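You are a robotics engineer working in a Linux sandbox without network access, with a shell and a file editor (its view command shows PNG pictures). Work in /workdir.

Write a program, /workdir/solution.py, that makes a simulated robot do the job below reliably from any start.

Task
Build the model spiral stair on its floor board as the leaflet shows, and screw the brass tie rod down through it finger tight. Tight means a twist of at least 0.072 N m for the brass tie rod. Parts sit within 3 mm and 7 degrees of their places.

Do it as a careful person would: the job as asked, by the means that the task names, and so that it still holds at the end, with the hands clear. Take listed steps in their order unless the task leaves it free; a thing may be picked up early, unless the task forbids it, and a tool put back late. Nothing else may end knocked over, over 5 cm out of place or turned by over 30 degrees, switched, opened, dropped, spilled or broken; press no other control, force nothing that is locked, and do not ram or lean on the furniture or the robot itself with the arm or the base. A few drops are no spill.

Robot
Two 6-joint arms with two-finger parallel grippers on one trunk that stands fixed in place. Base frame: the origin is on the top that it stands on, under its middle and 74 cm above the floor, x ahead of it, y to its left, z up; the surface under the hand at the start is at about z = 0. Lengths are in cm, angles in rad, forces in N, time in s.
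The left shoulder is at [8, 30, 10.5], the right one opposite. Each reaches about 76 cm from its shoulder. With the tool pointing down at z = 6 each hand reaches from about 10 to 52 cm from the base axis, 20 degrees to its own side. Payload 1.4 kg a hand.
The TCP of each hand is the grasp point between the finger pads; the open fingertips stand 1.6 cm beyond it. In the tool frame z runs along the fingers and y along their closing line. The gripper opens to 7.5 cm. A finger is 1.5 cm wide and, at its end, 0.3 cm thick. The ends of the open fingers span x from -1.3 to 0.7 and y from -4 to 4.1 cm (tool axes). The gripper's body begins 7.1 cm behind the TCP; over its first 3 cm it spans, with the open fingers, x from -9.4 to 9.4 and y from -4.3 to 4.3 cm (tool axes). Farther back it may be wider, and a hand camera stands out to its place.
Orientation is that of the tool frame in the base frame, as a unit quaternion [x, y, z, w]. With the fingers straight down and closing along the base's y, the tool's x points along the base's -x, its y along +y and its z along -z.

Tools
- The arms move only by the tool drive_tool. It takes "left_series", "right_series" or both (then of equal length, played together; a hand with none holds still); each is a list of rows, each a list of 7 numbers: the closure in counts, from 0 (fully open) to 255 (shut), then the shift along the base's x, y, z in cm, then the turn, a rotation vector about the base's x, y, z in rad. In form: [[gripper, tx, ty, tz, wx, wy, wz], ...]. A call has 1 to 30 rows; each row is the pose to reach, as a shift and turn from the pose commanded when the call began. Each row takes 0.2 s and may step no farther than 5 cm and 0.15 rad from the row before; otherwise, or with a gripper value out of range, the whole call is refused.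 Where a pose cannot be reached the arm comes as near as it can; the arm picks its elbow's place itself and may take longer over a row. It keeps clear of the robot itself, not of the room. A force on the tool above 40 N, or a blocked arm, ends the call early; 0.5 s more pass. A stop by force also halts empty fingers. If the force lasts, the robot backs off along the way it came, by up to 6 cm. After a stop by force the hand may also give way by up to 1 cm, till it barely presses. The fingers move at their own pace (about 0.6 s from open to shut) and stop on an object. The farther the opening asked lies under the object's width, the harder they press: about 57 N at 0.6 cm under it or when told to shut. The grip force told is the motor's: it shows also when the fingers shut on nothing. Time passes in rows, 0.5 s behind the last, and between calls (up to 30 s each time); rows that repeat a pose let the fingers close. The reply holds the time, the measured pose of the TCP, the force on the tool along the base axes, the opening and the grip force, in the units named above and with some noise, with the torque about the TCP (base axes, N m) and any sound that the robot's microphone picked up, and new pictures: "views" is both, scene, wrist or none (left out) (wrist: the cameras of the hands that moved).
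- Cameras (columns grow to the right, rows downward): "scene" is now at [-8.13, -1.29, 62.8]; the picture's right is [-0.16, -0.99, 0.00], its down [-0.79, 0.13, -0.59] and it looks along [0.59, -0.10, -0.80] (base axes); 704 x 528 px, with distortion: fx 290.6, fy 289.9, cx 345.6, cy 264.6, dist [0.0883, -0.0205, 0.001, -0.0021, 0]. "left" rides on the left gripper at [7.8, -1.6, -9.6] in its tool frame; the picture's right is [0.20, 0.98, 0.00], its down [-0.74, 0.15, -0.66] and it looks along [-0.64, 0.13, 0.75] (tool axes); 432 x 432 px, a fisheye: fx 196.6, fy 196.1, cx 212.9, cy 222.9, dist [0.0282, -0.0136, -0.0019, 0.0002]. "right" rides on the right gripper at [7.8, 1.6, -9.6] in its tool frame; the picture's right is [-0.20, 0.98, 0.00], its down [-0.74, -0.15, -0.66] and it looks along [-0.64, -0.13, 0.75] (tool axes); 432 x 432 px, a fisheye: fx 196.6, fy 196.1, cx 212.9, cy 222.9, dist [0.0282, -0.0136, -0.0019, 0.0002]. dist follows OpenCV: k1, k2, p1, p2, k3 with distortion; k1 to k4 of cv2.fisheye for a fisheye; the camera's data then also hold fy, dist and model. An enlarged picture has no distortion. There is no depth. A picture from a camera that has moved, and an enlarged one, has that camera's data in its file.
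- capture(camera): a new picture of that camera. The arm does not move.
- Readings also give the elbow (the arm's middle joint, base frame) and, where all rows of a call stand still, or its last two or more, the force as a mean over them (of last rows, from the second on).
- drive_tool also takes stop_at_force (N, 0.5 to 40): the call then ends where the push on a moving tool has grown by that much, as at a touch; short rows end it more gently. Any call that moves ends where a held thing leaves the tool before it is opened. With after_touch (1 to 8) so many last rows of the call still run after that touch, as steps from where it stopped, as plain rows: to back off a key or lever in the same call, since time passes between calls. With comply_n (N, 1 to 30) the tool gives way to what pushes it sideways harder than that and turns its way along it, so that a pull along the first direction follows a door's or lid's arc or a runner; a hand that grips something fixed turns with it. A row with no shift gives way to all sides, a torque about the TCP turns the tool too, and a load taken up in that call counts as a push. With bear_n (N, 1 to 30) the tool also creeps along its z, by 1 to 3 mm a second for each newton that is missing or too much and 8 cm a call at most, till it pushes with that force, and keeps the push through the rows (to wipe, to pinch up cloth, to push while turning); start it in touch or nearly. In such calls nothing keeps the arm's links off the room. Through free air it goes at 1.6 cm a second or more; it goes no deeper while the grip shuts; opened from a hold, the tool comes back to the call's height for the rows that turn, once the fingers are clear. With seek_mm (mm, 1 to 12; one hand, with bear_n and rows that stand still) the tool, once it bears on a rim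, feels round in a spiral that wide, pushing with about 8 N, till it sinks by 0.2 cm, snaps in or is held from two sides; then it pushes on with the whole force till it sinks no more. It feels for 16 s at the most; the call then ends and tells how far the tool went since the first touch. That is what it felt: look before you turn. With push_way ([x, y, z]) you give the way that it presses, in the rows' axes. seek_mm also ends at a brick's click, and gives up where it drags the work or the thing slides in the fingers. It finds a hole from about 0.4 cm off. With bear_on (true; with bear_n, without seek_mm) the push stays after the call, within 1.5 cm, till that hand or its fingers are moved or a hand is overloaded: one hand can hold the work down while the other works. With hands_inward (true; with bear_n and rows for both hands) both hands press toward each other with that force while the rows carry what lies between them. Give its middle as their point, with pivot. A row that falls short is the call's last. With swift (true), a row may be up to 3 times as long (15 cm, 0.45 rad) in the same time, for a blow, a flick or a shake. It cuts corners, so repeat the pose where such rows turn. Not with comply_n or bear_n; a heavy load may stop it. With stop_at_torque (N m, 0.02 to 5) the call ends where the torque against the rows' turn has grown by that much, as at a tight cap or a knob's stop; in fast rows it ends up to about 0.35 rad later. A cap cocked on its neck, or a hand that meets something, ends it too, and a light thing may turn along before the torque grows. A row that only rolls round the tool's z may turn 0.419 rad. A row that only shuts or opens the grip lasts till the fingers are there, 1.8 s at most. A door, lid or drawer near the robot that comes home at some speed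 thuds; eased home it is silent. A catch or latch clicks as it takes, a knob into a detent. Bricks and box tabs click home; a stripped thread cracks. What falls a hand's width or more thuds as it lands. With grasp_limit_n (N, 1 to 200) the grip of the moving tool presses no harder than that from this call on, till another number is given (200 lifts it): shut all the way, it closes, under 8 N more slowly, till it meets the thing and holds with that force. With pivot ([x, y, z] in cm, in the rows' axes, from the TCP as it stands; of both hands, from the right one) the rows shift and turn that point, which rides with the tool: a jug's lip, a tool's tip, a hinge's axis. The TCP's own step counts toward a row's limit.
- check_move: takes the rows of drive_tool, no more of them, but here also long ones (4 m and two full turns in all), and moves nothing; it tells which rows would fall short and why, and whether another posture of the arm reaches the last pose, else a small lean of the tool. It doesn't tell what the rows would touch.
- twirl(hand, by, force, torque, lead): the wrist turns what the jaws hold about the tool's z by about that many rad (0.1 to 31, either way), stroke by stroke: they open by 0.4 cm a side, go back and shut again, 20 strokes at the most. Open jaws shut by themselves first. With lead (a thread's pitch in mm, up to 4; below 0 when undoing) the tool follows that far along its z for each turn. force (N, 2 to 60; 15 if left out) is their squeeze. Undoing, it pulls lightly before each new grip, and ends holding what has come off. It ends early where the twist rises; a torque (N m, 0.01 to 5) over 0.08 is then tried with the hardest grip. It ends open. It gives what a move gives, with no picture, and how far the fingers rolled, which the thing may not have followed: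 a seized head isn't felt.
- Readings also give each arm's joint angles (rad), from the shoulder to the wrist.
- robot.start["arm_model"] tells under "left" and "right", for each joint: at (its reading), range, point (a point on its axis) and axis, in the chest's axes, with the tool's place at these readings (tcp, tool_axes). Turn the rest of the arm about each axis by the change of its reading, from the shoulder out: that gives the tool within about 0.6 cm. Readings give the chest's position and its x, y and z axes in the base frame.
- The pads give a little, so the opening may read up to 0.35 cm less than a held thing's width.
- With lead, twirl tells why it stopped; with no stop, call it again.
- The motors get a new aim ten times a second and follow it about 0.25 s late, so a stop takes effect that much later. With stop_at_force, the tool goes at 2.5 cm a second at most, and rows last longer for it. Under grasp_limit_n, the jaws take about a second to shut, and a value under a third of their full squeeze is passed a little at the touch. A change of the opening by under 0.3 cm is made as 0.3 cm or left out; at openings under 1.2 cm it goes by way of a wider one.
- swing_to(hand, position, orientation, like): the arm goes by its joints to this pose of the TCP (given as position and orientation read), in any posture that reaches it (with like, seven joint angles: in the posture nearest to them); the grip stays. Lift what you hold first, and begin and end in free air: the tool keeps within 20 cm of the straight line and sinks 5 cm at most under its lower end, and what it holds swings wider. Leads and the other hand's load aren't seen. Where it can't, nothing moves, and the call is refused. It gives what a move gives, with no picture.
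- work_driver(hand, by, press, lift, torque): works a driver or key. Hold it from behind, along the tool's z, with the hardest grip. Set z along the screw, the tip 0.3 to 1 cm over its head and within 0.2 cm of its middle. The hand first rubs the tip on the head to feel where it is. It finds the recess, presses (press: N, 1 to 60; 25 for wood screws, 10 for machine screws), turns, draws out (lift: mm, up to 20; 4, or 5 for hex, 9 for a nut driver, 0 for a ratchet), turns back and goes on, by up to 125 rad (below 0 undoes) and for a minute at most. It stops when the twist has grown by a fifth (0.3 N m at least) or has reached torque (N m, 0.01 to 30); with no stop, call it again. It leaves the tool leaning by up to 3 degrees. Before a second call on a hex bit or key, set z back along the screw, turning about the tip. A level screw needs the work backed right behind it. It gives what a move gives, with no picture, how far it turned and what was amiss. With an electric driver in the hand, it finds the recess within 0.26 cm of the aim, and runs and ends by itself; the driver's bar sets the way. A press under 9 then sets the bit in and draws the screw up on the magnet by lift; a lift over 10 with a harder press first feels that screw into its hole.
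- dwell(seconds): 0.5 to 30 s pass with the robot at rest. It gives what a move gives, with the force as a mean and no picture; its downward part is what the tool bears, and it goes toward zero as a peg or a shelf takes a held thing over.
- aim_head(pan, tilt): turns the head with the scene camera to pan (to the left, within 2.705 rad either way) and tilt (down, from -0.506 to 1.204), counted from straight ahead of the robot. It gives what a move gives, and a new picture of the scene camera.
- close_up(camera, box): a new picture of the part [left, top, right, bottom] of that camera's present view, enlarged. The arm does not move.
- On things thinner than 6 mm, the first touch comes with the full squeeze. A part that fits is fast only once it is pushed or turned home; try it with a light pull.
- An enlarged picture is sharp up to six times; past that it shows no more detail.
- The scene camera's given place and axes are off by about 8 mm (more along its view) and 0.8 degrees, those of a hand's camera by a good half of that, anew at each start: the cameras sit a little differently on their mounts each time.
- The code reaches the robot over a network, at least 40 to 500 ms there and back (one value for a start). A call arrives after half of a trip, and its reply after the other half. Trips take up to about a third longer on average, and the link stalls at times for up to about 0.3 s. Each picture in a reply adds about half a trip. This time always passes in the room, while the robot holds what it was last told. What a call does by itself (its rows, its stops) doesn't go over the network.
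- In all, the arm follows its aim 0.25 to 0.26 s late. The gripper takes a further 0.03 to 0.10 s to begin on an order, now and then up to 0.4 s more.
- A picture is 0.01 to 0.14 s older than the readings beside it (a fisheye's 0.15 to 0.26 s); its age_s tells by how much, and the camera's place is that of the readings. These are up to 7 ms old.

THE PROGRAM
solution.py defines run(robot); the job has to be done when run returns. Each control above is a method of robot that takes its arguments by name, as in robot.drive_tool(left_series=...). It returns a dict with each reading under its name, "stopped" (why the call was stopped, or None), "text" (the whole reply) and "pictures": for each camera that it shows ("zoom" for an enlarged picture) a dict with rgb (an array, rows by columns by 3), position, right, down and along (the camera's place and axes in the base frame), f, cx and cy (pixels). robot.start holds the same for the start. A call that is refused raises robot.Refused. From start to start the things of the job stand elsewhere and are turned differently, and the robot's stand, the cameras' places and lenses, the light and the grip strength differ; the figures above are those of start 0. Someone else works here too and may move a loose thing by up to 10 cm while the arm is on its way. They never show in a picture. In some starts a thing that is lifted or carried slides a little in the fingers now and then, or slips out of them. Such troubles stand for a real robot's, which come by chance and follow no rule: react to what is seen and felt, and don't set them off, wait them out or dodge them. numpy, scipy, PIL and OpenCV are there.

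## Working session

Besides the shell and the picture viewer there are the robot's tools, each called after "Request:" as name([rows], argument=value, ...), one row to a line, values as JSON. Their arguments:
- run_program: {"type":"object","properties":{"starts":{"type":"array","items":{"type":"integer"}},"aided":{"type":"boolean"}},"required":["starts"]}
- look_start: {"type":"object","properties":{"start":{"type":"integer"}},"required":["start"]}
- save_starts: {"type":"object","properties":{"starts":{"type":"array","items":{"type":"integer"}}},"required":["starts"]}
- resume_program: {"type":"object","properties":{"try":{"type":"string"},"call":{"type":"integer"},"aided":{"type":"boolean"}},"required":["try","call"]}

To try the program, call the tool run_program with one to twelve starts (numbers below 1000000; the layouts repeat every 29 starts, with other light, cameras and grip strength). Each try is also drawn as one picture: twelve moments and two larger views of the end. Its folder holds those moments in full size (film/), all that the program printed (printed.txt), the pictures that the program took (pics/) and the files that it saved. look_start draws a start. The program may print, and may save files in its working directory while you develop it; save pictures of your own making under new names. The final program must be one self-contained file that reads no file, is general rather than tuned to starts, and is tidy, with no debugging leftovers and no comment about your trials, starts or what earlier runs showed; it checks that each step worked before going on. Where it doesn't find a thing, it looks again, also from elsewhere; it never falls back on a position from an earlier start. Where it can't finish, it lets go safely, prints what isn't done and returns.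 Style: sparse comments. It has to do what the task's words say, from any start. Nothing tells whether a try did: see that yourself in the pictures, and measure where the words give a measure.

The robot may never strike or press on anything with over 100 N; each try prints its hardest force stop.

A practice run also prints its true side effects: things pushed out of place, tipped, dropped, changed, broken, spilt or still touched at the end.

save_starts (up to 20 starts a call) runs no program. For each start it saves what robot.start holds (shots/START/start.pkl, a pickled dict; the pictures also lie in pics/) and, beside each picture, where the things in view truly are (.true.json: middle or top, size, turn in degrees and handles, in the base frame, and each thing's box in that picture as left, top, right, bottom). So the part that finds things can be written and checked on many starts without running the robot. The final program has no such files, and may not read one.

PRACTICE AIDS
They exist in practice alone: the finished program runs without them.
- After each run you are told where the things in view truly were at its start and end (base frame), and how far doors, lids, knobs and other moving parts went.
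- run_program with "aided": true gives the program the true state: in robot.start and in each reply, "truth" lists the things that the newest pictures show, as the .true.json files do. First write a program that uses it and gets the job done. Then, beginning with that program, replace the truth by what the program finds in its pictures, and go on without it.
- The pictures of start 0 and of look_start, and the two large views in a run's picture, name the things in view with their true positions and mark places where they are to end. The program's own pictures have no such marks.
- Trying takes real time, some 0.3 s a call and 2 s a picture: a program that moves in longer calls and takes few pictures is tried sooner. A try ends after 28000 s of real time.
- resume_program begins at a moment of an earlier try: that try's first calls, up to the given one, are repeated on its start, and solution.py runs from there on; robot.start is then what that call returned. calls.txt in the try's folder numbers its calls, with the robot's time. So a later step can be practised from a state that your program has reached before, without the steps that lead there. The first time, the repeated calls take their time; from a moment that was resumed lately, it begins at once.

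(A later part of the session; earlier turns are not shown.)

Request:
run_program(starts=[184,185,186,187,188,189,190,191,192,193,194,195], aided=false)

```text
start 184: the program ran to its end; ended at 1176 s after 721 calls; force stops 0; side effects: none; picture: runs/061_start184/film.png
truly, at the start (base frame, cm): stair floor board middle [21.4, 12.1, 3.2], turned -176.0 degrees; stair tread middle [21.6, 29.1, 3.3], turned -49.0 degrees; stair tread middle [21.1, -2.2, 3.3], turned 149.0 degrees; stair tread middle [38.1, 18.0, 3.3], turned 40.0 degrees; stair tread middle [43.0, 8.6, 3.3], turned 103.0 degrees; stair tread middle [41.3, 39.6, 3.3], turned 114.0 degrees; stair tread middle [35.5, -11.4, 3.3], turned -113.0 degrees; stair tread middle [45.7, 28.3, 3.3], turned 8.0 degrees; stair tread middle [26.6, -13.4, 3.3], turned -55.0 degrees; stair tread middle [15.1, 47.6, 3.3], turned -79.0 degrees; stair landing middle [46.1, -3.2, 3.4], turned 76.0 degrees; brass tie rod middle [25.4, 39.1, 9.6], turned 90.0 degrees; red doll t-shirt middle [35.8, -37.8, 2.0], its own corners (two of the hem, then the upper outer ends) [[31.4, -35.7, 0.1], [34.6, -36.1, 0.2], [29.6, -34.8, 0.3], [38.9, -43.2, 0.1]], the middle of its top edge [36.6, -30.9, 0.2], 28% lying open; leaflet middle [61.9, 16.1, 13.3], turned -89.0 degrees; fire log pack middle [35.0, 55.0, 0.9], turned -82.0 degrees; brick panel pack middle [24.5, 55.0, 0.8], turned -10.0 degrees
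truly, at the end (base frame, cm): stair floor board middle [21.4, 12.2, 3.2], turned -176.0 degrees; stair tread middle [19.2, 10.8, 14.0], turned -147.0 degrees; stair tread middle [19.9, 14.4, 9.5], turned 124.0 degrees; stair tread middle [19.0, 13.4, 11.0], turned 154.0 degrees; stair tread middle [18.8, 12.1, 12.5], turned -176.0 degrees; stair tread middle [22.5, 14.5, 6.5], turned 64.0 degrees; stair tread middle [21.5, 9.6, 17.0], turned -88.0 degrees; stair tread middle [22.8, 10.0, 18.5], turned -58.0 degrees; stair tread middle [20.2, 9.9, 15.5], turned -117.0 degrees; stair tread middle [21.2, 14.8, 8.0], turned 94.0 degrees; stair landing middle [24.6, 12.6, 20.0], turned -28.0 degrees; brass tie rod middle [21.4, 12.2, 11.3], turned -40.0 degrees; brick panel pack middle [24.5, 55.0, 0.8], turned -10.0 degrees; brown card box right back ear middle [23.8, 64.8, 0.2], turned to 0.0 degrees (shut 90.0, open 0.0); fire log pack middle [35.0, 55.0, 0.9], turned -82.0 degrees; brown card box right side middle [14.8, 64.8, 0.2], turned to -0.0 degrees (shut 90.0, open 0.0)
truly, parts that move: brown card box right back ear turns from 90 (shut) to 0 (open) degrees: 0 at the start, 0 to 0 on the way, 0 at the end; brown card box right side turns from 90 (shut) to 0 (open) degrees: -0 at the start, -0 to -0 on the way, -0 at the end; brown card box right lid wing turns from 90 (shut) to 0 (open) degrees: 0 at the start, 0 to 0 on the way, 0 at the end; brown card box right front ear turns from 90 (shut) to 0 (open) degrees: -0 at the start, -0 to -0 on the way, -0 at the end

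start 185: the program ran to its end; ended at 1239 s after 839 calls; force stops 0; side effects: none; picture: runs/061_start185/film.png
truly, at the start (base frame, cm): stair floor board middle [32.5, -8.0, 3.2], turned -90.0 degrees; stair tread middle [42.9, 21.2, 3.3], turned 34.0 degrees; stair tread middle [17.8, -14.8, 3.3], turned -178.0 degrees; stair tread middle [31.4, 7.7, 3.3], turned 34.0 degrees; stair tread middle [34.5, -24.9, 3.3], turned 144.0 degrees; stair tread middle [41.5, 9.1, 3.3], turned -4.0 degrees; stair tread middle [32.0, -38.3, 3.3], turned -122.0 degrees; stair tread middle [21.3, 9.4, 3.3], turned 121.0 degrees; stair tread middle [17.2, -26.2, 3.3], turned -36.0 degrees; stair tread middle [16.5, -4.3, 3.3], turned 161.0 degrees; stair landing middle [48.0, -18.1, 3.4], turned -141.0 degrees; brass tie rod middle [25.4, 19.1, 9.6], turned 90.0 degrees; fire log pack middle [35.0, 35.0, 0.9], turned -82.0 degrees; brick panel pack middle [24.5, 35.0, 0.8], turned -10.0 degrees; brown card box right lid wing middle [32.5, 45.9, 0.2], turned to 0.0 degrees (shut 90.0, open 0.0); brown card box right back ear middle [23.8, 44.8, 0.2], turned to 0.0 degrees (shut 90.0, open 0.0)
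truly, at the end (base frame, cm): stair floor board middle [32.4, -8.0, 3.2], turned -90.0 degrees; stair tread middle [33.7, -10.3, 14.0], turned -61.0 degrees; stair tread middle [30.2, -6.7, 6.5], turned 150.0 degrees; stair tread middle [34.6, -9.3, 15.5], turned -31.0 degrees; stair tread middle [30.2, -9.3, 9.5], turned -150.0 degrees; stair tread middle [35.0, -8.0, 17.0], turned -1.0 degrees; stair tread middle [32.4, -10.6, 12.5], turned -90.0 degrees; stair tread middle [29.8, -8.0, 8.0], turned 180.0 degrees; stair tread middle [34.7, -6.7, 18.5], turned 29.0 degrees; stair tread middle [31.1, -10.3, 11.0], turned -120.0 degrees; stair landing middle [32.2, -4.8, 20.0], turned 58.0 degrees; brass tie rod middle [32.4, -8.0, 11.3], turned 67.0 degrees; brown card box back wall middle [23.8, 55.0, 0.2], turned to -0.0 degrees (shut 90.0, open 0.0); brown card box right back ear middle [23.8, 44.8, 0.2], turned to 0.0 degrees (shut 90.0, open 0.0); brown card box middle [14.8, 55.0, 0.2], turned -90.0 degrees; brown card box lid middle [32.3, 55.0, 0.2], turned to -0.0 degrees (shut 90.0, open 0.0)
truly, parts that move: brown card box right lid wing turns from 90 (shut) to 0 (open) degrees: 0 at the start, 0 to 0 on the way, 0 at the end; brown card box right back ear turns from 90 (shut) to 0 (open) degrees: 0 at the start, 0 to 0 on the way, 0 at the end; brown card box back wall turns from 90 (shut) to 0 (open) degrees: -0 at the start, -0 to -0 on the way, -0 at the end; brown card box lid turns from 90 (shut) to 0 (open) degrees: -0 at the start, -0 to -0 on the way, -0 at the end

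start 186: the program ran to its end; ended at 992 s after 648 calls; force stops 0; side effects: none; picture: runs/061_start186/film.png
truly, at the start (base frame, cm): stair floor board middle [38.9, 24.4, 3.2], turned -9.0 degrees; stair tread middle [38.8, 56.7, 3.3], turned 171.0 degrees; stair tread middle [13.9, 14.5, 3.3], turned 51.0 degrees; stair tread middle [28.6, 56.1, 3.3], turned 174.0 degrees; stair tread middle [20.9, 29.6, 3.3], turned 55.0 degrees; stair tread middle [35.7, 42.7, 3.3], turned 19.0 degrees; stair tread middle [31.2, 2.9, 3.3], turned 90.0 degrees; stair tread middle [45.3, 40.3, 3.3], turned 85.0 degrees; stair tread middle [16.5, -0.8, 3.3], turned -103.0 degrees; stair tread middle [10.8, 48.8, 3.3], turned -146.0 degrees; stair landing middle [42.8, 7.7, 3.4], turned -180.0 degrees; brass tie rod middle [25.4, 49.1, 9.6], turned 90.0 degrees; red doll t-shirt middle [35.8, -27.8, 2.0], its own corners (two of the hem, then the upper outer ends) [[31.4, -25.7, 0.1], [34.6, -26.1, 0.2], [29.6, -24.8, 0.3], [38.9, -33.2, 0.1]], the middle of its top edge [36.6, -20.9, 0.2], 28% lying open; leaflet middle [62.0, 20.1, 13.3], turned -89.0 degrees; folded red doll t-shirt middle [35.3, -62.7, 1.0], turned -91.0 degrees; folded red doll t-shirt middle [34.5, -63.0, 3.0], turned -89.0 degrees
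truly, at the end (base frame, cm): stair floor board middle [38.8, 24.3, 3.2], turned -9.0 degrees; stair tread middle [39.3, 26.9, 17.0], turned 80.0 degrees; stair tread middle [37.2, 22.3, 6.5], turned -129.0 degrees; stair tread middle [37.9, 26.8, 18.5], turned 110.0 degrees; stair tread middle [39.7, 21.9, 9.5], turned -69.0 degrees; stair tread middle [41.4, 23.9, 12.5], turned -10.0 degrees; stair tread middle [41.2, 25.2, 14.0], turned 20.0 degrees; stair tread middle [40.5, 26.3, 15.5], turned 50.0 degrees; stair tread middle [40.8, 22.7, 11.0], turned -39.0 degrees; stair tread middle [38.4, 21.7, 8.0], turned -99.0 degrees; stair landing middle [35.6, 24.6, 20.0], turned 139.0 degrees; brass tie rod middle [38.8, 24.3, 11.3], turned 20.0 degrees; folded red doll t-shirt middle [34.5, -63.0, 3.0], turned -89.0 degrees; brick panel pack middle [24.5, 65.0, 0.8], turned -10.0 degrees; folded red doll t-shirt middle [35.3, -62.7, 1.0], turned -91.0 degrees; fire log pack middle [35.0, 65.0, 0.9], turned -82.0 degrees
truly, parts that move: brown card box right back ear turns from 90 (shut) to 0 (open) degrees: 0 at the start, 0 to 0 on the way, 0 at the end; brown card box right front ear turns from 90 (shut) to 0 (open) degrees: -0 at the start, -0 to -0 on the way, -0 at the end; brown card box right side turns from 90 (shut) to 0 (open) degrees: -0 at the start, -0 to -0 on the way, -0 at the end; brown card box right lid wing turns from 90 (shut) to 0 (open) degrees: 0 at the start, 0 to 0 on the way, 0 at the end

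start 187: the program ran to its end; ended at 1092 s after 697 calls; force stops 0; side effects: none; picture: runs/061_start187/film.png
truly, at the start (base frame, cm): stair floor board middle [27.5, -9.0, 3.2], turned 1.0 degrees; stair tread middle [10.2, -3.0, 3.3], turned -144.0 degrees; stair tread middle [16.6, 4.8, 3.3], turned -171.0 degrees; stair tread middle [47.2, -6.1, 3.3], turned -83.0 degrees; stair tread middle [27.4, -25.6, 3.3], turned 142.0 degrees; stair tread middle [36.6, 7.7, 3.3], turned -76.0 degrees; stair tread middle [27.6, -35.6, 3.3], turned 135.0 degrees; stair tread middle [38.2, 24.2, 3.3], turned 125.0 degrees; stair tread middle [37.6, -26.6, 3.3], turned -45.0 degrees; stair tread middle [12.3, 15.5, 3.3], turned 114.0 degrees; stair landing middle [44.2, -17.2, 3.4], turned -90.0 degrees; brass tie rod middle [25.4, 19.1, 9.6], turned 90.0 degrees; fire log pack middle [35.0, 35.0, 0.9], turned -82.0 degrees; brick panel pack middle [24.5, 35.0, 0.8], turned -10.0 degrees; brown card box right lid wing middle [32.5, 45.9, 0.2], turned to 0.0 degrees (shut 90.0, open 0.0); brown card box right back ear middle [23.8, 44.8, 0.2], turned to 0.0 degrees (shut 90.0, open 0.0)
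truly, at the end (base frame, cm): stair floor board middle [27.5, -9.1, 3.2], turned 1.0 degrees; stair tread middle [28.8, -11.3, 9.5], turned -59.0 degrees; stair tread middle [27.5, -11.7, 8.0], turned -89.0 degrees; stair tread middle [29.7, -10.4, 11.0], turned -29.0 degrees; stair tread middle [26.2, -6.8, 18.5], turned 119.0 degrees; stair tread middle [30.1, -9.1, 12.5], turned 0.0 degrees; stair tread middle [26.2, -11.4, 6.5], turned -119.0 degrees; stair tread middle [27.5, -6.5, 17.0], turned 89.0 degrees; stair tread middle [29.7, -7.8, 14.0], turned 30.0 degrees; stair tread middle [28.8, -6.8, 15.5], turned 60.0 degrees; stair landing middle [24.3, -9.3, 20.0], turned 149.0 degrees; brass tie rod middle [27.5, -9.1, 11.3], turned -29.0 degrees; brown card box back wall middle [23.8, 55.0, 0.2], turned to -0.0 degrees (shut 90.0, open 0.0); brown card box middle [14.8, 55.0, 0.2], turned -90.0 degrees; brown card box right back ear middle [23.8, 44.8, 0.2], turned to 0.0 degrees (shut 90.0, open 0.0); brown card box lid middle [32.3, 55.0, 0.2], turned to -0.0 degrees (shut 90.0, open 0.0)
truly, parts that move: brown card box right lid wing turns from 90 (shut) to 0 (open) degrees: 0 at the start, 0 to 0 on the way, 0 at the end; brown card box right back ear turns from 90 (shut) to 0 (open) degrees: 0 at the start, 0 to 0 on the way, 0 at the end; brown card box back wall turns from 90 (shut) to 0 (open) degrees: -0 at the start, -0 to -0 on the way, -0 at the end; brown card box lid turns from 90 (shut) to 0 (open) degrees: -0 at the start, -0 to -0 on the way, -0 at the end

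start 188: the program ran to its end; ended at 994 s after 694 calls; force stops 0; side effects: none; picture: runs/061_start188/film.png
truly, at the start (base frame, cm): stair floor board middle [32.6, -6.0, 3.2], turned -93.0 degrees; stair tread middle [31.3, 26.6, 3.3], turned -148.0 degrees; stair tread middle [29.7, -30.2, 3.3], turned -87.0 degrees; stair tread middle [26.0, 11.8, 3.3], turned 1.0 degrees; stair tread middle [10.6, 0.3, 3.3], turned 138.0 degrees; stair tread middle [15.7, -20.0, 3.3], turned -170.0 degrees; stair tread middle [37.9, -21.7, 3.3], turned 90.0 degrees; stair tread middle [35.0, 16.4, 3.3], turned 110.0 degrees; stair tread middle [29.0, -22.2, 3.3], turned 177.0 degrees; stair tread middle [6.7, 15.6, 3.3], turned -156.0 degrees; stair landing middle [48.1, -25.5, 3.4], turned -92.0 degrees; brass tie rod middle [25.4, 19.1, 9.6], turned 90.0 degrees; fire log pack middle [35.0, 35.0, 0.9], turned -82.0 degrees; brick panel pack middle [24.5, 35.0, 0.8], turned -10.0 degrees; brown card box right lid wing middle [32.5, 45.9, 0.2], turned to 0.0 degrees (shut 90.0, open 0.0); brown card box right back ear middle [23.8, 44.8, 0.2], turned to 0.0 degrees (shut 90.0, open 0.0)
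truly, at the end (base frame, cm): stair floor board middle [32.4, -6.2, 3.2], turned -92.0 degrees; stair tread middle [30.2, -4.8, 6.5], turned 148.0 degrees; stair tread middle [33.5, -8.5, 14.0], turned -63.0 degrees; stair tread middle [34.5, -7.6, 15.5], turned -34.0 degrees; stair tread middle [35.0, -6.3, 17.0], turned -4.0 degrees; stair tread middle [30.9, -8.4, 11.0], turned -123.0 degrees; stair tread middle [34.7, -5.0, 18.5], turned 26.0 degrees; stair tread middle [29.7, -6.1, 8.0], turned 178.0 degrees; stair tread middle [32.2, -8.8, 12.5], turned -93.0 degrees; stair tread middle [30.0, -7.4, 9.5], turned -152.0 degrees; stair landing middle [32.3, -2.9, 20.0], turned 55.0 degrees; brass tie rod middle [32.4, -6.2, 11.3], turned 45.0 degrees; brown card box back wall middle [23.8, 55.0, 0.2], turned to -0.0 degrees (shut 90.0, open 0.0); brown card box right back ear middle [23.8, 44.8, 0.2], turned to 0.0 degrees (shut 90.0, open 0.0); brown card box middle [14.8, 55.0, 0.2], turned -90.0 degrees; brown card box lid middle [32.3, 55.0, 0.2], turned to -0.0 degrees (shut 90.0, open 0.0)
truly, parts that move: brown card box right lid wing turns from 90 (shut) to 0 (open) degrees: 0 at the start, 0 to 0 on the way, 0 at the end; brown card box right back ear turns from 90 (shut) to 0 (open) degrees: 0 at the start, 0 to 0 on the way, 0 at the end; brown card box back wall turns from 90 (shut) to 0 (open) degrees: -0 at the start, -0 to -0 on the way, -0 at the end; brown card box lid turns from 90 (shut) to 0 (open) degrees: -0 at the start, -0 to -0 on the way, -0 at the end; brown card box right front ear turns from 90 (shut) to 0 (open) degrees: -0 at the start, -0 to -0 on the way, -0 at the end; brown card box right side turns from 90 (shut) to 0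 (open) degrees: -0 at the start, -0 to -0 on the way, -0 at the end

start 189: the program ran to its end; ended at 5605 s after 1426 calls; force stops 0; side effects: none; picture: runs/061_start189/film.png
truly, at the start (base frame, cm): stair floor board middle [29.7, 13.8, 3.2], turned -97.0 degrees; stair tread middle [43.6, 27.8, 3.3], turned -82.0 degrees; stair tread middle [10.8, -0.4, 3.3], turned -99.0 degrees; stair tread middle [34.3, 29.2, 3.3], turned -41.0 degrees; stair tread middle [44.1, 9.7, 3.3], turned -100.0 degrees; stair tread middle [5.4, 17.1, 3.3], turned -176.0 degrees; stair tread middle [32.7, -5.8, 3.3], turned 86.0 degrees; stair tread middle [32.3, -16.9, 3.3], turned 176.0 degrees; stair tread middle [25.0, 29.6, 3.3], turned -54.0 degrees; stair landing middle [50.0, -6.0, 3.4], turned -102.0 degrees; brass tie rod middle [25.4, 39.1, 9.6], turned 90.0 degrees; red doll t-shirt middle [35.8, -37.8, 2.0], its own corners (two of the hem, then the upper outer ends) [[31.4, -35.7, 0.1], [34.6, -36.1, 0.2], [29.6, -34.8, 0.3], [38.9, -43.2, 0.1]], the middle of its top edge [36.6, -30.9, 0.2], 28% lying open; leaflet middle [62.4, 14.0, 13.3], turned -90.0 degrees; fire log pack middle [35.0, 55.0, 0.9], turned -82.0 degrees; brick panel pack middle [24.5, 55.0, 0.8], turned -10.0 degrees; brown card box right lid wing middle [32.5, 65.9, 0.2], turned to 0.0 degrees (shut 90.0, open 0.0)
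truly, at the end (base frame, cm): stair floor board middle [22.9, 11.3, 3.2], turned -97.0 degrees; stair tread middle [25.0, 9.8, 15.4], turned -37.0 degrees; stair tread middle [22.5, 8.8, 12.4], turned -97.0 degrees; stair tread middle [21.3, 9.3, 10.9], turned -127.0 degrees; stair tread middle [23.9, 9.0, 13.9], turned -67.0 degrees; stair tread middle [5.4, 17.1, 3.3], turned -176.0 degrees; stair tread middle [25.5, 11.1, 16.9], turned -7.0 degrees; stair tread middle [20.3, 11.7, 8.0], turned 173.0 degrees; stair tread middle [20.4, 10.3, 9.5], turned -157.0 degrees; stair tread middle [20.8, 12.9, 6.5], turned 143.0 degrees; stair landing middle [50.0, -6.0, 3.4], turned -102.0 degrees; brass tie rod middle [25.7, 39.1, 9.6], turned 90.0 degrees; brick panel pack middle [24.5, 55.0, 0.8], turned -10.0 degrees; fire log pack middle [35.0, 55.0, 0.9], turned -82.0 degrees; brown card box right side middle [14.8, 64.8, 0.2], turned to -0.0 degrees (shut 90.0, open 0.0); brown card box right lid wing middle [32.5, 65.9, 0.2], turned to 0.0 degrees (shut 90.0, open 0.0)
truly, parts that move: brown card box right lid wing turns from 90 (shut) to 0 (open) degrees: 0 at the start, 0 to 0 on the way, 0 at the end; brown card box right back ear turns from 90 (shut) to 0 (open) degrees: 0 at the start, 0 to 0 on the way, 0 at the end; brown card box right side turns from 90 (shut) to 0 (open) degrees: -0 at the start, -0 to -0 on the way, -0 at the end
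Not done (the arm fell short): 8 of 10 parts are stacked, and the tie rod is not in the column.

start 190: the program ran to its end; ended at 1230 s after 870 calls; force stops 0; side effects: none; picture: runs/061_start190/film.png
truly, at the start (base frame, cm): stair floor board middle [31.4, 33.4, 3.2], turned -85.0 degrees; stair tread middle [14.6, 23.1, 3.3], turned 20.0 degrees; stair tread middle [35.0, 4.5, 3.3], turned 134.0 degrees; stair tread middle [9.7, 52.4, 3.3], turned 169.0 degrees; stair tread middle [32.7, 13.3, 3.3], turned -18.0 degrees; stair tread middle [20.9, 50.8, 3.3], turned -74.0 degrees; stair tread middle [12.0, 14.7, 3.3], turned -177.0 degrees; stair tread middle [27.4, 50.0, 3.3], turned -87.0 degrees; stair tread middle [44.8, 26.9, 3.3], turned 92.0 degrees; stair tread middle [41.8, 49.0, 3.3], turned 55.0 degrees; stair landing middle [22.6, 6.3, 3.4], turned 71.0 degrees; brass tie rod middle [25.4, 59.1, 9.6], turned 90.0 degrees; red doll t-shirt middle [35.8, -17.8, 2.0], its own corners (two of the hem, then the upper outer ends) [[31.4, -15.7, 0.1], [34.6, -16.1, 0.2], [29.6, -14.8, 0.3], [38.9, -23.2, 0.1]], the middle of its top edge [36.6, -10.9, 0.2], 28% lying open; leaflet middle [62.4, 34.0, 13.3], turned -90.0 degrees; folded red doll t-shirt middle [34.5, -53.0, 3.0], turned -89.0 degrees; folded red doll t-shirt middle [35.3, -52.7, 1.0], turned -91.0 degrees
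truly, at the end (base frame, cm): stair floor board middle [31.2, 33.6, 3.2], turned -87.0 degrees; stair tread middle [33.8, 33.7, 16.9], turned 1.0 degrees; stair tread middle [33.5, 32.4, 15.5], turned -29.0 degrees; stair tread middle [30.0, 31.3, 11.0], turned -118.0 degrees; stair tread middle [33.5, 34.9, 18.4], turned 30.0 degrees; stair tread middle [31.3, 31.0, 12.5], turned -89.0 degrees; stair tread middle [28.6, 33.5, 8.0], turned -177.0 degrees; stair tread middle [29.0, 32.2, 9.5], turned -148.0 degrees; stair tread middle [28.9, 34.8, 6.5], turned 153.0 degrees; stair tread middle [32.6, 31.4, 14.0], turned -59.0 degrees; stair landing middle [30.9, 36.8, 20.0], turned 60.0 degrees; brass tie rod middle [31.2, 33.6, 11.3], turned -34.0 degrees; folded red doll t-shirt middle [34.5, -53.0, 3.0], turned -89.0 degrees; folded red doll t-shirt middle [35.3, -52.7, 1.0], turned -91.0 degrees; brick panel pack middle [24.5, 75.0, 0.8], turned -10.0 degrees; fire log pack middle [35.0, 75.0, 0.9], turned -82.0 degrees
truly, parts that move: brown card box right lid wing turns from 90 (shut) to 0 (open) degrees: 0 at the start, 0 to 0 on the way, 0 at the end; brown card box right side turns from 90 (shut) to 0 (open) degrees: -0 at the start, -0 to -0 on the way, -0 at the end

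start 191: the program ran to its end; ended at 1819 s after 1162 calls; force stops 0; side effects: none; picture: runs/061_start191/film.png
truly, at the start (base frame, cm): stair floor board middle [32.5, -8.0, 3.2], turned -90.0 degrees; stair tread middle [13.8, 16.0, 3.3], turned -156.0 degrees; stair tread middle [47.2, -21.4, 3.3], turned 116.0 degrees; stair tread middle [46.9, -5.7, 3.3], turned -163.0 degrees; stair tread middle [16.9, -17.7, 3.3], turned 123.0 degrees; stair tread middle [32.0, 12.4, 3.3], turned 124.0 degrees; stair tread middle [8.0, -1.1, 3.3], turned 99.0 degrees; stair tread middle [43.2, 15.2, 3.3], turned -133.0 degrees; stair tread middle [38.3, -22.8, 3.3], turned -72.0 degrees; stair tread middle [41.4, 25.7, 3.3], turned 23.0 degrees; stair landing middle [36.5, -38.8, 3.4], turned -127.0 degrees; brass tie rod middle [25.4, 19.1, 9.6], turned 90.0 degrees; fire log pack middle [35.0, 35.0, 0.9], turned -82.0 degrees; brick panel pack middle [24.5, 35.0, 0.8], turned -10.0 degrees; brown card box right lid wing middle [32.5, 45.9, 0.2], turned to 0.0 degrees (shut 90.0, open 0.0); brown card box right back ear middle [23.8, 44.8, 0.2], turned to 0.0 degrees (shut 90.0, open 0.0)
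truly, at the end (base frame, cm): stair floor board middle [32.4, -8.1, 3.2], turned -89.0 degrees; stair tread middle [29.7, -8.1, 8.0], turned -179.0 degrees; stair tread middle [30.1, -9.4, 9.5], turned -149.0 degrees; stair tread middle [32.4, -10.7, 12.5], turned -90.0 degrees; stair tread middle [31.1, -10.3, 11.0], turned -120.0 degrees; stair tread middle [34.7, -6.8, 18.5], turned 29.0 degrees; stair tread middle [35.0, -8.1, 17.0], turned -1.0 degrees; stair tread middle [30.1, -6.8, 6.5], turned 151.0 degrees; stair tread middle [33.7, -10.3, 14.0], turned -60.0 degrees; stair tread middle [34.6, -9.4, 15.5], turned -31.0 degrees; stair landing middle [32.2, -4.9, 20.0], turned 57.0 degrees; brass tie rod middle [32.4, -8.1, 11.3], turned 69.0 degrees; brown card box back wall middle [23.8, 55.0, 0.2], turned to -0.0 degrees (shut 90.0, open 0.0); brown card box middle [14.8, 55.0, 0.2], turned -90.0 degrees; brown card box right back ear middle [23.8, 44.8, 0.2], turned to 0.0 degrees (shut 90.0, open 0.0); red doll t-shirt middle [35.8, -57.8, 2.0], its own corners (two of the hem, then the upper outer ends) [[31.4, -55.7, 0.1], [34.6, -56.1, 0.2], [29.6, -54.8, 0.3], [38.9, -63.2, 0.1]], the middle of its top edge [36.6, -50.9, 0.2], 28% lying open
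truly, parts that move: brown card box right lid wing turns from 90 (shut) to 0 (open) degrees: 0 at the start, 0 to 0 on the way, 0 at the end; brown card box right back ear turns from 90 (shut) to 0 (open) degrees: 0 at the start, 0 to 0 on the way, 0 at the end; brown card box back wall turns from 90 (shut) to 0 (open) degrees: -0 at the start, -0 to -0 on the way, -0 at the end; brown card box left back ear turns from 90 (shut) to 0 (open) degrees: 0 at the start, 0 to 0 on the way, 0 at the end; brown card box lid turns from 90 (shut) to 0 (open) degrees: -0 at the start, -0 to -0 on the way, -0 at the end; brown card box right side turns from 90 (shut) to 0 (open) degrees: -0 at the start, -0 to -0 on the way, -0 at the end

start 192: the program ran to its end; ended at 1712 s after 938 calls; force stops 2, the hardest at 46 N; side effects: none; picture: runs/061_start192/film.png
truly, at the start (base frame, cm): stair floor board middle [29.8, 16.9, 3.2], turned -83.0 degrees; stair tread middle [9.6, 42.3, 3.3], turned -10.0 degrees; stair tread middle [27.3, -1.5, 3.3], turned 150.0 degrees; stair tread middle [43.6, 58.0, 3.3], turned 122.0 degrees; stair tread middle [11.8, 7.9, 3.3], turned -151.0 degrees; stair tread middle [35.5, 41.7, 3.3], turned 169.0 degrees; stair tread middle [14.1, 21.3, 3.3], turned 70.0 degrees; stair tread middle [34.4, 34.2, 3.3], turned 150.0 degrees; stair tread middle [46.4, 18.1, 3.3], turned 71.0 degrees; stair tread middle [25.0, 35.9, 3.3], turned 40.0 degrees; stair landing middle [37.5, -3.9, 3.4], turned -68.0 degrees; brass tie rod middle [25.4, 49.1, 9.6], turned 90.0 degrees; red doll t-shirt middle [35.8, -27.8, 2.0], its own corners (two of the hem, then the upper outer ends) [[31.4, -25.7, 0.1], [34.6, -26.1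, 0.2], [29.6, -24.8, 0.3], [38.9, -33.2, 0.1]], the middle of its top edge [36.6, -20.9, 0.2], 28% lying open; leaflet middle [62.7, 32.1, 13.3], turned -91.0 degrees; folded red doll t-shirt middle [35.3, -62.7, 1.0], turned -91.0 degrees; folded red doll t-shirt middle [34.5, -63.0, 3.0], turned -89.0 degrees
truly, at the end (base frame, cm): stair floor board middle [29.4, 17.2, 3.2], turned -86.0 degrees; stair tread middle [31.7, 16.0, 15.4], turned -27.0 degrees; stair tread middle [27.2, 15.8, 9.5], turned -146.0 degrees; stair tread middle [32.0, 17.4, 16.9], turned 3.0 degrees; stair tread middle [30.8, 15.1, 14.0], turned -56.0 degrees; stair tread middle [31.6, 18.6, 18.4], turned 33.0 degrees; stair tread middle [26.8, 17.1, 8.0], turned -176.0 degrees; stair tread middle [28.3, 14.9, 11.0], turned -116.0 degrees; stair tread middle [27.1, 18.4, 6.5], turned 154.0 degrees; stair tread middle [29.6, 14.6, 12.5], turned -86.0 degrees; stair landing middle [28.8, 20.4, 20.0], turned 64.0 degrees; brass tie rod middle [29.4, 17.2, 11.3], turned 153.0 degrees; folded red doll t-shirt middle [34.5, -63.0, 3.0], turned -89.0 degrees; brick panel pack middle [24.5, 65.0, 0.8], turned -10.0 degrees; folded red doll t-shirt middle [35.3, -62.7, 1.0], turned -91.0 degrees; fire log pack middle [35.0, 65.0, 0.9], turned -82.0 degrees
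truly, parts that move: brown card box right back ear turns from 90 (shut) to 0 (open) degrees: 0 at the start, 0 to 0 on the way, 0 at the end; brown card box right front ear turns from 90 (shut) to 0 (open) degrees: -0 at the start, -0 to -0 on the way, -0 at the end; brown card box right side turns from 90 (shut) to 0 (open) degrees: -0 at the start, -0 to -0 on the way, -0 at the end; brown card box right lid wing turns from 90 (shut) to 0 (open) degrees: 0 at the start, 0 to 0 on the way, 0 at the end

start 193: the program ran to its end; ended at 1043 s after 689 calls; force stops 0; side effects: none; picture: runs/061_start193/film.png
truly, at the start (base frame, cm): stair floor board middle [33.1, 40.9, 3.2], turned -88.0 degrees; stair tread middle [34.8, 71.8, 3.3], turned -28.0 degrees; stair tread middle [14.6, 50.7, 3.3], turned 158.0 degrees; stair tread middle [32.1, 56.9, 3.3], turned -157.0 degrees; stair tread middle [46.9, 52.6, 3.3], turned -106.0 degrees; stair tread middle [17.9, 71.9, 3.3], turned 19.0 degrees; stair tread middle [18.0, 14.7, 3.3], turned -102.0 degrees; stair tread middle [44.4, 70.4, 3.3], turned 54.0 degrees; stair tread middle [26.0, 20.1, 3.3], turned 17.0 degrees; stair tread middle [4.2, 49.5, 3.3], turned -106.0 degrees; stair landing middle [40.3, 21.9, 3.4], turned -133.0 degrees; brass tie rod middle [25.4, 69.1, 9.6], turned 90.0 degrees; folded red doll t-shirt middle [34.5, -43.0, 3.0], turned -89.0 degrees; folded red doll t-shirt middle [35.3, -42.7, 1.0], turned -91.0 degrees; red doll t-shirt middle [35.8, -7.8, 2.0], its own corners (two of the hem, then the upper outer ends) [[31.4, -5.7, 0.1], [34.6, -6.1, 0.2], [29.6, -4.8, 0.3], [38.9, -13.2, 0.1]], the middle of its top edge [36.6, -0.9, 0.2], 28%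 lying open; leaflet middle [62.4, 44.0, 13.3], turned -90.0 degrees
truly, at the end (base frame, cm): stair floor board middle [33.1, 40.8, 3.2], turned -88.0 degrees; stair tread middle [33.2, 38.2, 12.5], turned -89.0 degrees; stair tread middle [30.9, 39.4, 9.5], turned -148.0 degrees; stair tread middle [30.5, 40.7, 8.0], turned -178.0 degrees; stair tread middle [30.8, 42.0, 6.5], turned 152.0 degrees; stair tread middle [34.4, 38.6, 14.0], turned -59.0 degrees; stair tread middle [35.4, 42.1, 18.5], turned 30.0 degrees; stair tread middle [35.4, 39.5, 15.5], turned -29.0 degrees; stair tread middle [35.7, 40.8, 17.0], turned 1.0 degrees; stair tread middle [31.9, 38.5, 11.0], turned -118.0 degrees; stair landing middle [32.8, 44.0, 20.0], turned 59.0 degrees; brass tie rod middle [33.1, 40.8, 11.3], turned 34.0 degrees; folded red doll t-shirt middle [34.5, -43.0, 3.0], turned -89.0 degrees; folded red doll t-shirt middle [35.3, -42.7, 1.0], turned -91.0 degrees; brick panel pack middle [24.5, 85.0, 0.8], turned -10.0 degrees; leaflet middle [62.4, 44.0, 13.3], turned -90.0 degrees
truly, parts that move: brown card box right front ear turns from 90 (shut) to 0 (open) degrees: -0 at the start, -0 to -0 on the way, -0 at the end; brown card box right lid wing turns from 90 (shut) to 0 (open) degrees: 0 at the start, 0 to 0 on the way, 0 at the end; brown card box right back ear turns from 90 (shut) to 0 (open) degrees: 0 at the start, 0 to 0 on the way, 0 at the end; brown card box right side turns from 90 (shut) to 0 (open) degrees: -0 at the start, -0 to -0 on the way, -0 at the end

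start 194: the program ran to its end; ended at 1399 s after 874 calls; force stops 0; side effects: none; picture: runs/061_start194/film.png
truly, at the start (base frame, cm): stair floor board middle [16.2, 5.0, 3.2], turned 91.0 degrees; stair tread middle [29.6, 28.4, 3.3], turned 105.0 degrees; stair tread middle [29.2, 20.6, 3.3], turned -8.0 degrees; stair tread middle [20.7, 21.8, 3.3], turned 77.0 degrees; stair tread middle [28.2, -9.2, 3.3], turned -165.0 degrees; stair tread middle [39.5, 29.1, 3.3], turned 63.0 degrees; stair tread middle [15.4, -13.1, 3.3], turned -18.0 degrees; stair tread middle [34.7, 0.7, 3.3], turned -171.0 degrees; stair tread middle [27.8, -21.0, 3.3], turned -85.0 degrees; stair tread middle [32.9, 38.2, 3.3], turned -88.0 degrees; stair landing middle [43.2, -23.5, 3.4], turned -179.0 degrees; brass tie rod middle [20.4, 34.1, 9.6], turned 90.0 degrees; red doll t-shirt middle [30.8, -42.8, 2.0], its own corners (two of the hem, then the upper outer ends) [[26.4, -40.7, 0.1], [29.6, -41.1, 0.2], [24.6, -39.8, 0.3], [33.9, -48.2, 0.1]], the middle of its top edge [31.6, -35.9, 0.2], 28% lying open; leaflet middle [56.1, 9.9, 13.3], turned -89.0 degrees; fire log pack middle [30.0, 50.0, 0.9], turned -82.0 degrees; brick panel pack middle [19.5, 50.0, 0.8], turned -10.0 degrees
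truly, at the end (base frame, cm): stair floor board middle [16.0, 5.2, 3.2], turned 90.0 degrees; stair tread middle [13.8, 6.5, 15.5], turned 148.0 degrees; stair tread middle [13.7, 3.9, 18.5], turned -151.0 degrees; stair tread middle [18.3, 6.4, 9.5], turned 29.0 degrees; stair tread middle [13.4, 5.2, 17.0], turned 179.0 degrees; stair tread middle [14.8, 7.5, 14.0], turned 118.0 degrees; stair tread middle [18.6, 5.1, 8.0], turned -1.0 degrees; stair tread middle [16.1, 7.8, 12.5], turned 88.0 degrees; stair tread middle [18.2, 3.8, 6.5], turned -31.0 degrees; stair tread middle [17.3, 7.4, 11.0], turned 58.0 degrees; stair landing middle [16.3, 2.0, 20.0], turned -120.0 degrees; brass tie rod middle [16.0, 5.2, 11.3], turned -70.0 degrees; brick panel pack middle [19.5, 50.0, 0.8], turned -10.0 degrees; fire log pack middle [30.0, 50.0, 0.9], turned -82.0 degrees; brown card box right lid wing middle [27.5, 60.9, 0.2], turned to 0.0 degrees (shut 90.0, open 0.0); red doll t-shirt middle [30.8, -42.8, 2.0], its own corners (two of the hem, then the upper outer ends) [[26.4, -40.7, 0.1], [29.6, -41.1, 0.2], [24.6, -39.8, 0.3], [33.9, -48.2, 0.1]], the middle of its top edge [31.6, -35.9, 0.2], 28% lying open
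truly, parts that move: brown card box right back ear turns from 90 (shut) to 0 (open) degrees: 0 at the start, 0 to 0 on the way, 0 at the end; brown card box right lid wing turns from 90 (shut) to 0 (open) degrees: 0 at the start, 0 to 0 on the way, 0 at the end; brown card box right side turns from 90 (shut) to 0 (open) degrees: -0 at the start, -0 to -0 on the way, -0 at the end

start 195: the program ran to its end; ended at 1108 s after 786 calls; force stops 0; side effects: none; picture: runs/061_start195/film.png
truly, at the start (base frame, cm): stair floor board middle [31.0, -8.0, 3.2], turned -89.0 degrees; stair tread middle [17.5, -20.2, 3.3], turned 74.0 degrees; stair tread middle [20.6, -31.3, 3.3], turned 155.0 degrees; stair tread middle [45.4, 8.2, 3.3], turned -21.0 degrees; stair tread middle [46.0, -2.1, 3.3], turned 16.0 degrees; stair tread middle [14.5, -4.7, 3.3], turned -78.0 degrees; stair tread middle [32.9, -27.4, 3.3], turned 159.0 degrees; stair tread middle [10.6, 4.5, 3.3], turned 157.0 degrees; stair tread middle [33.9, 11.3, 3.3], turned 0.0 degrees; stair tread middle [20.9, 6.4, 3.3], turned 30.0 degrees; stair landing middle [45.6, -36.6, 3.4], turned -156.0 degrees; brass tie rod middle [25.4, 19.1, 9.6], turned 90.0 degrees; fire log pack middle [35.0, 35.0, 0.9], turned -82.0 degrees; brick panel pack middle [24.5, 35.0, 0.8], turned -10.0 degrees; brown card box right lid wing middle [32.5, 45.9, 0.2], turned to 0.0 degrees (shut 90.0, open 0.0); brown card box right back ear middle [23.8, 44.8, 0.2], turned to 0.0 degrees (shut 90.0, open 0.0)
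truly, at the end (base frame, cm): stair floor board middle [30.9, -8.0, 3.2], turned -89.0 degrees; stair tread middle [33.2, -6.7, 18.5], turned 30.0 degrees; stair tread middle [28.7, -9.4, 9.5], turned -149.0 degrees; stair tread middle [33.5, -8.1, 17.0], turned 0.0 degrees; stair tread middle [28.6, -6.8, 6.5], turned 151.0 degrees; stair tread middle [30.9, -10.7, 12.5], turned -89.0 degrees; stair tread middle [29.6, -10.3, 11.0], turned -119.0 degrees; stair tread middle [28.3, -8.1, 8.0], turned -179.0 degrees; stair tread middle [32.2, -10.3, 14.0], turned -60.0 degrees; stair tread middle [33.2, -9.4, 15.5], turned -30.0 degrees; stair landing middle [30.6, -4.9, 20.0], turned 60.0 degrees; brass tie rod middle [30.9, -8.0, 11.3], turned 38.0 degrees; brown card box back wall middle [23.8, 55.0, 0.2], turned to -0.0 degrees (shut 90.0, open 0.0); brown card box right back ear middle [23.8, 44.8, 0.2], turned to 0.0 degrees (shut 90.0, open 0.0); brown card box middle [14.8, 55.0, 0.2], turned -90.0 degrees; brown card box lid middle [32.3, 55.0, 0.2], turned to -0.0 degrees (shut 90.0, open 0.0)
truly, parts that move: brown card box right lid wing turns from 90 (shut) to 0 (open) degrees: 0 at the start, 0 to 0 on the way, 0 at the end; brown card box right back ear turns from 90 (shut) to 0 (open) degrees: 0 at the start, 0 to 0 on the way, 0 at the end; brown card box back wall turns from 90 (shut) to 0 (open) degrees: -0 at the start, -0 to -0 on the way, -0 at the end; brown card box lid turns from 90 (shut) to 0 (open) degrees: -0 at the start, -0 to -0 on the way, -0 at the end
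```

```bash
cd /workdir && ls runs/061_start189 && cat runs/061_start189/printed.txt && wc -l runs/061_start189/calls.txt && head -c 1500 runs/061_start189/calls.txt && echo && tail -c 1500 runs/061_start189/calls.txt; for s in 184 185 186 187 188 190 191 192 193 194 195; do echo -n "$s:"; cat runs/061_start$s/printed.txt; done
```

```text
calls.txt
film
film.png
pics
printed.txt
solution.py
Not done (the arm fell short): 8 of 10 parts are stacked, and the tie rod is not in the column.
1425 runs/061_start189/calls.txt
1 0.2 s capture
2 1.4 s drive_tool
3 2.4 s swing_to
4 3.5 s drive_tool
5 4.8 s dwell
6 5.0 s capture
7 5.3 s close_up
8 10.3 s drive_tool
9 10.6 s capture
10 11.9 s drive_tool
11 12.8 s swing_to
12 13.9 s drive_tool
13 15.2 s dwell
14 15.4 s capture
15 15.8 s close_up
16 20.7 s drive_tool
17 22.1 s aim_head
18 22.4 s capture
19 22.9 s close_up
20 23.5 s close_up
21 24.2 s close_up
22 24.7 s close_up
23 25.1 s close_up
24 25.4 s close_up
25 25.8 s close_up
26 26.2 s close_up
27 26.5 s close_up
28 29.6 s check_move
29 33.9 s drive_tool
30 34.2 s capture
31 34.7 s close_up
32 35.2 s check_move
33 39.5 s drive_tool
34 39.8 s capture
35 40.2 s close_up
36 40.7 s close_up
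37 41.3 s close_up
38 41.9 s close_up
39 42.2 s close_up
40 42.6 s close_up
41 42.9 s close_up
42 43.3 s close_up
43 43.6 s close_up
44 46.5 s close_up
45 47.5 s close_up
46 48.4 s close_up
47 49.4 s close_up
48 50.3 s close_up
49 51.2 s close_up
50 52.1 s close_up
51 52.6 s close_up
52 53.5 s close_up
53 54.5 s close_up
54 55.3 s close_up
55 56.2 s close_up
56 57.0 s close_up
57 58.0 s close_up
58 58.8 s close_up
59 60.0 s check_move
60 64.5 s drive_tool
61 64.8 s capture
62 65.3 s close_up
63 65.8 s check_move
64 69.7 s drive_tool
65 70.0 s capture
66 75.2 s check_move
67 77.7 s drive_tool
68 77.9 s capture
69 78.6 s check_move
70 80.9 s drive_tool
71 81.2 s capture
72 81.5 s close_up
73 84.0 s drive_tool
74 85.6 s drive_tool
75 87.1 s drive_tool
76 88.7 s drive_tool
77 89.9 s drive_tool
78 92.5 s drive_tool
79 
363 5342.1 s check_move
1364 5348.8 s drive_tool
1365 5352.4 s drive_tool
1366 5352.6 s capture
1367 5367.6 s check_move
1368 5368.2 s capture
1369 5383.9 s check_move
1370 5384.6 s capture
1371 5401.7 s check_move
1372 5402.3 s capture
1373 5419.1 s check_move
1374 5419.8 s capture
1375 5435.3 s check_move
1376 5442.0 s drive_tool
1377 5445.6 s drive_tool
1378 5445.9 s capture
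1379 5446.5 s check_move
1380 5447.1 s check_move
1381 5453.9 s drive_tool
1382 5457.5 s drive_tool
1383 5457.7 s capture
1384 5473.1 s check_move
1385 5473.7 s capture
1386 5489.5 s check_move
1387 5490.2 s capture
1388 5490.8 s close_up
1389 5492.1 s close_up
1390 5492.5 s close_up
1391 5493.1 s close_up
1392 5493.6 s close_up
1393 5494.2 s close_up
1394 5494.6 s close_up
1395 5494.9 s close_up
1396 5495.2 s close_up
1397 5495.6 s close_up
1398 5496.0 s close_up
1399 5498.9 s capture
1400 5515.3 s check_move
1401 5521.1 s drive_tool
1402 5521.3 s capture
1403 5522.9 s close_up
1404 5523.6 s check_move
1405 5524.3 s check_move
1406 5528.6 s drive_tool
1407 5528.9 s capture
1408 5544.6 s check_move
1409 5550.0 s drive_tool
1410 5550.2 s capture
1411 5551.8 s check_move
1412 5552.5 s check_move
1413 5557.9 s drive_tool
1414 5558.1 s capture
1415 5572.0 s check_move
1416 5572.8 s capture
1417 5587.7 s check_move
1418 5593.2 s drive_tool
1419 5593.4 s capture
1420 5594.0 s check_move
1421 5595.1 s drive_tool
1422 5596.1 s swing_to
1423 5598.4 s drive_tool
1424 5598.7 s check_move
1425 5604.7 s drive_tool
184:185:186:187:188:190:191:192:193:194:195:
```

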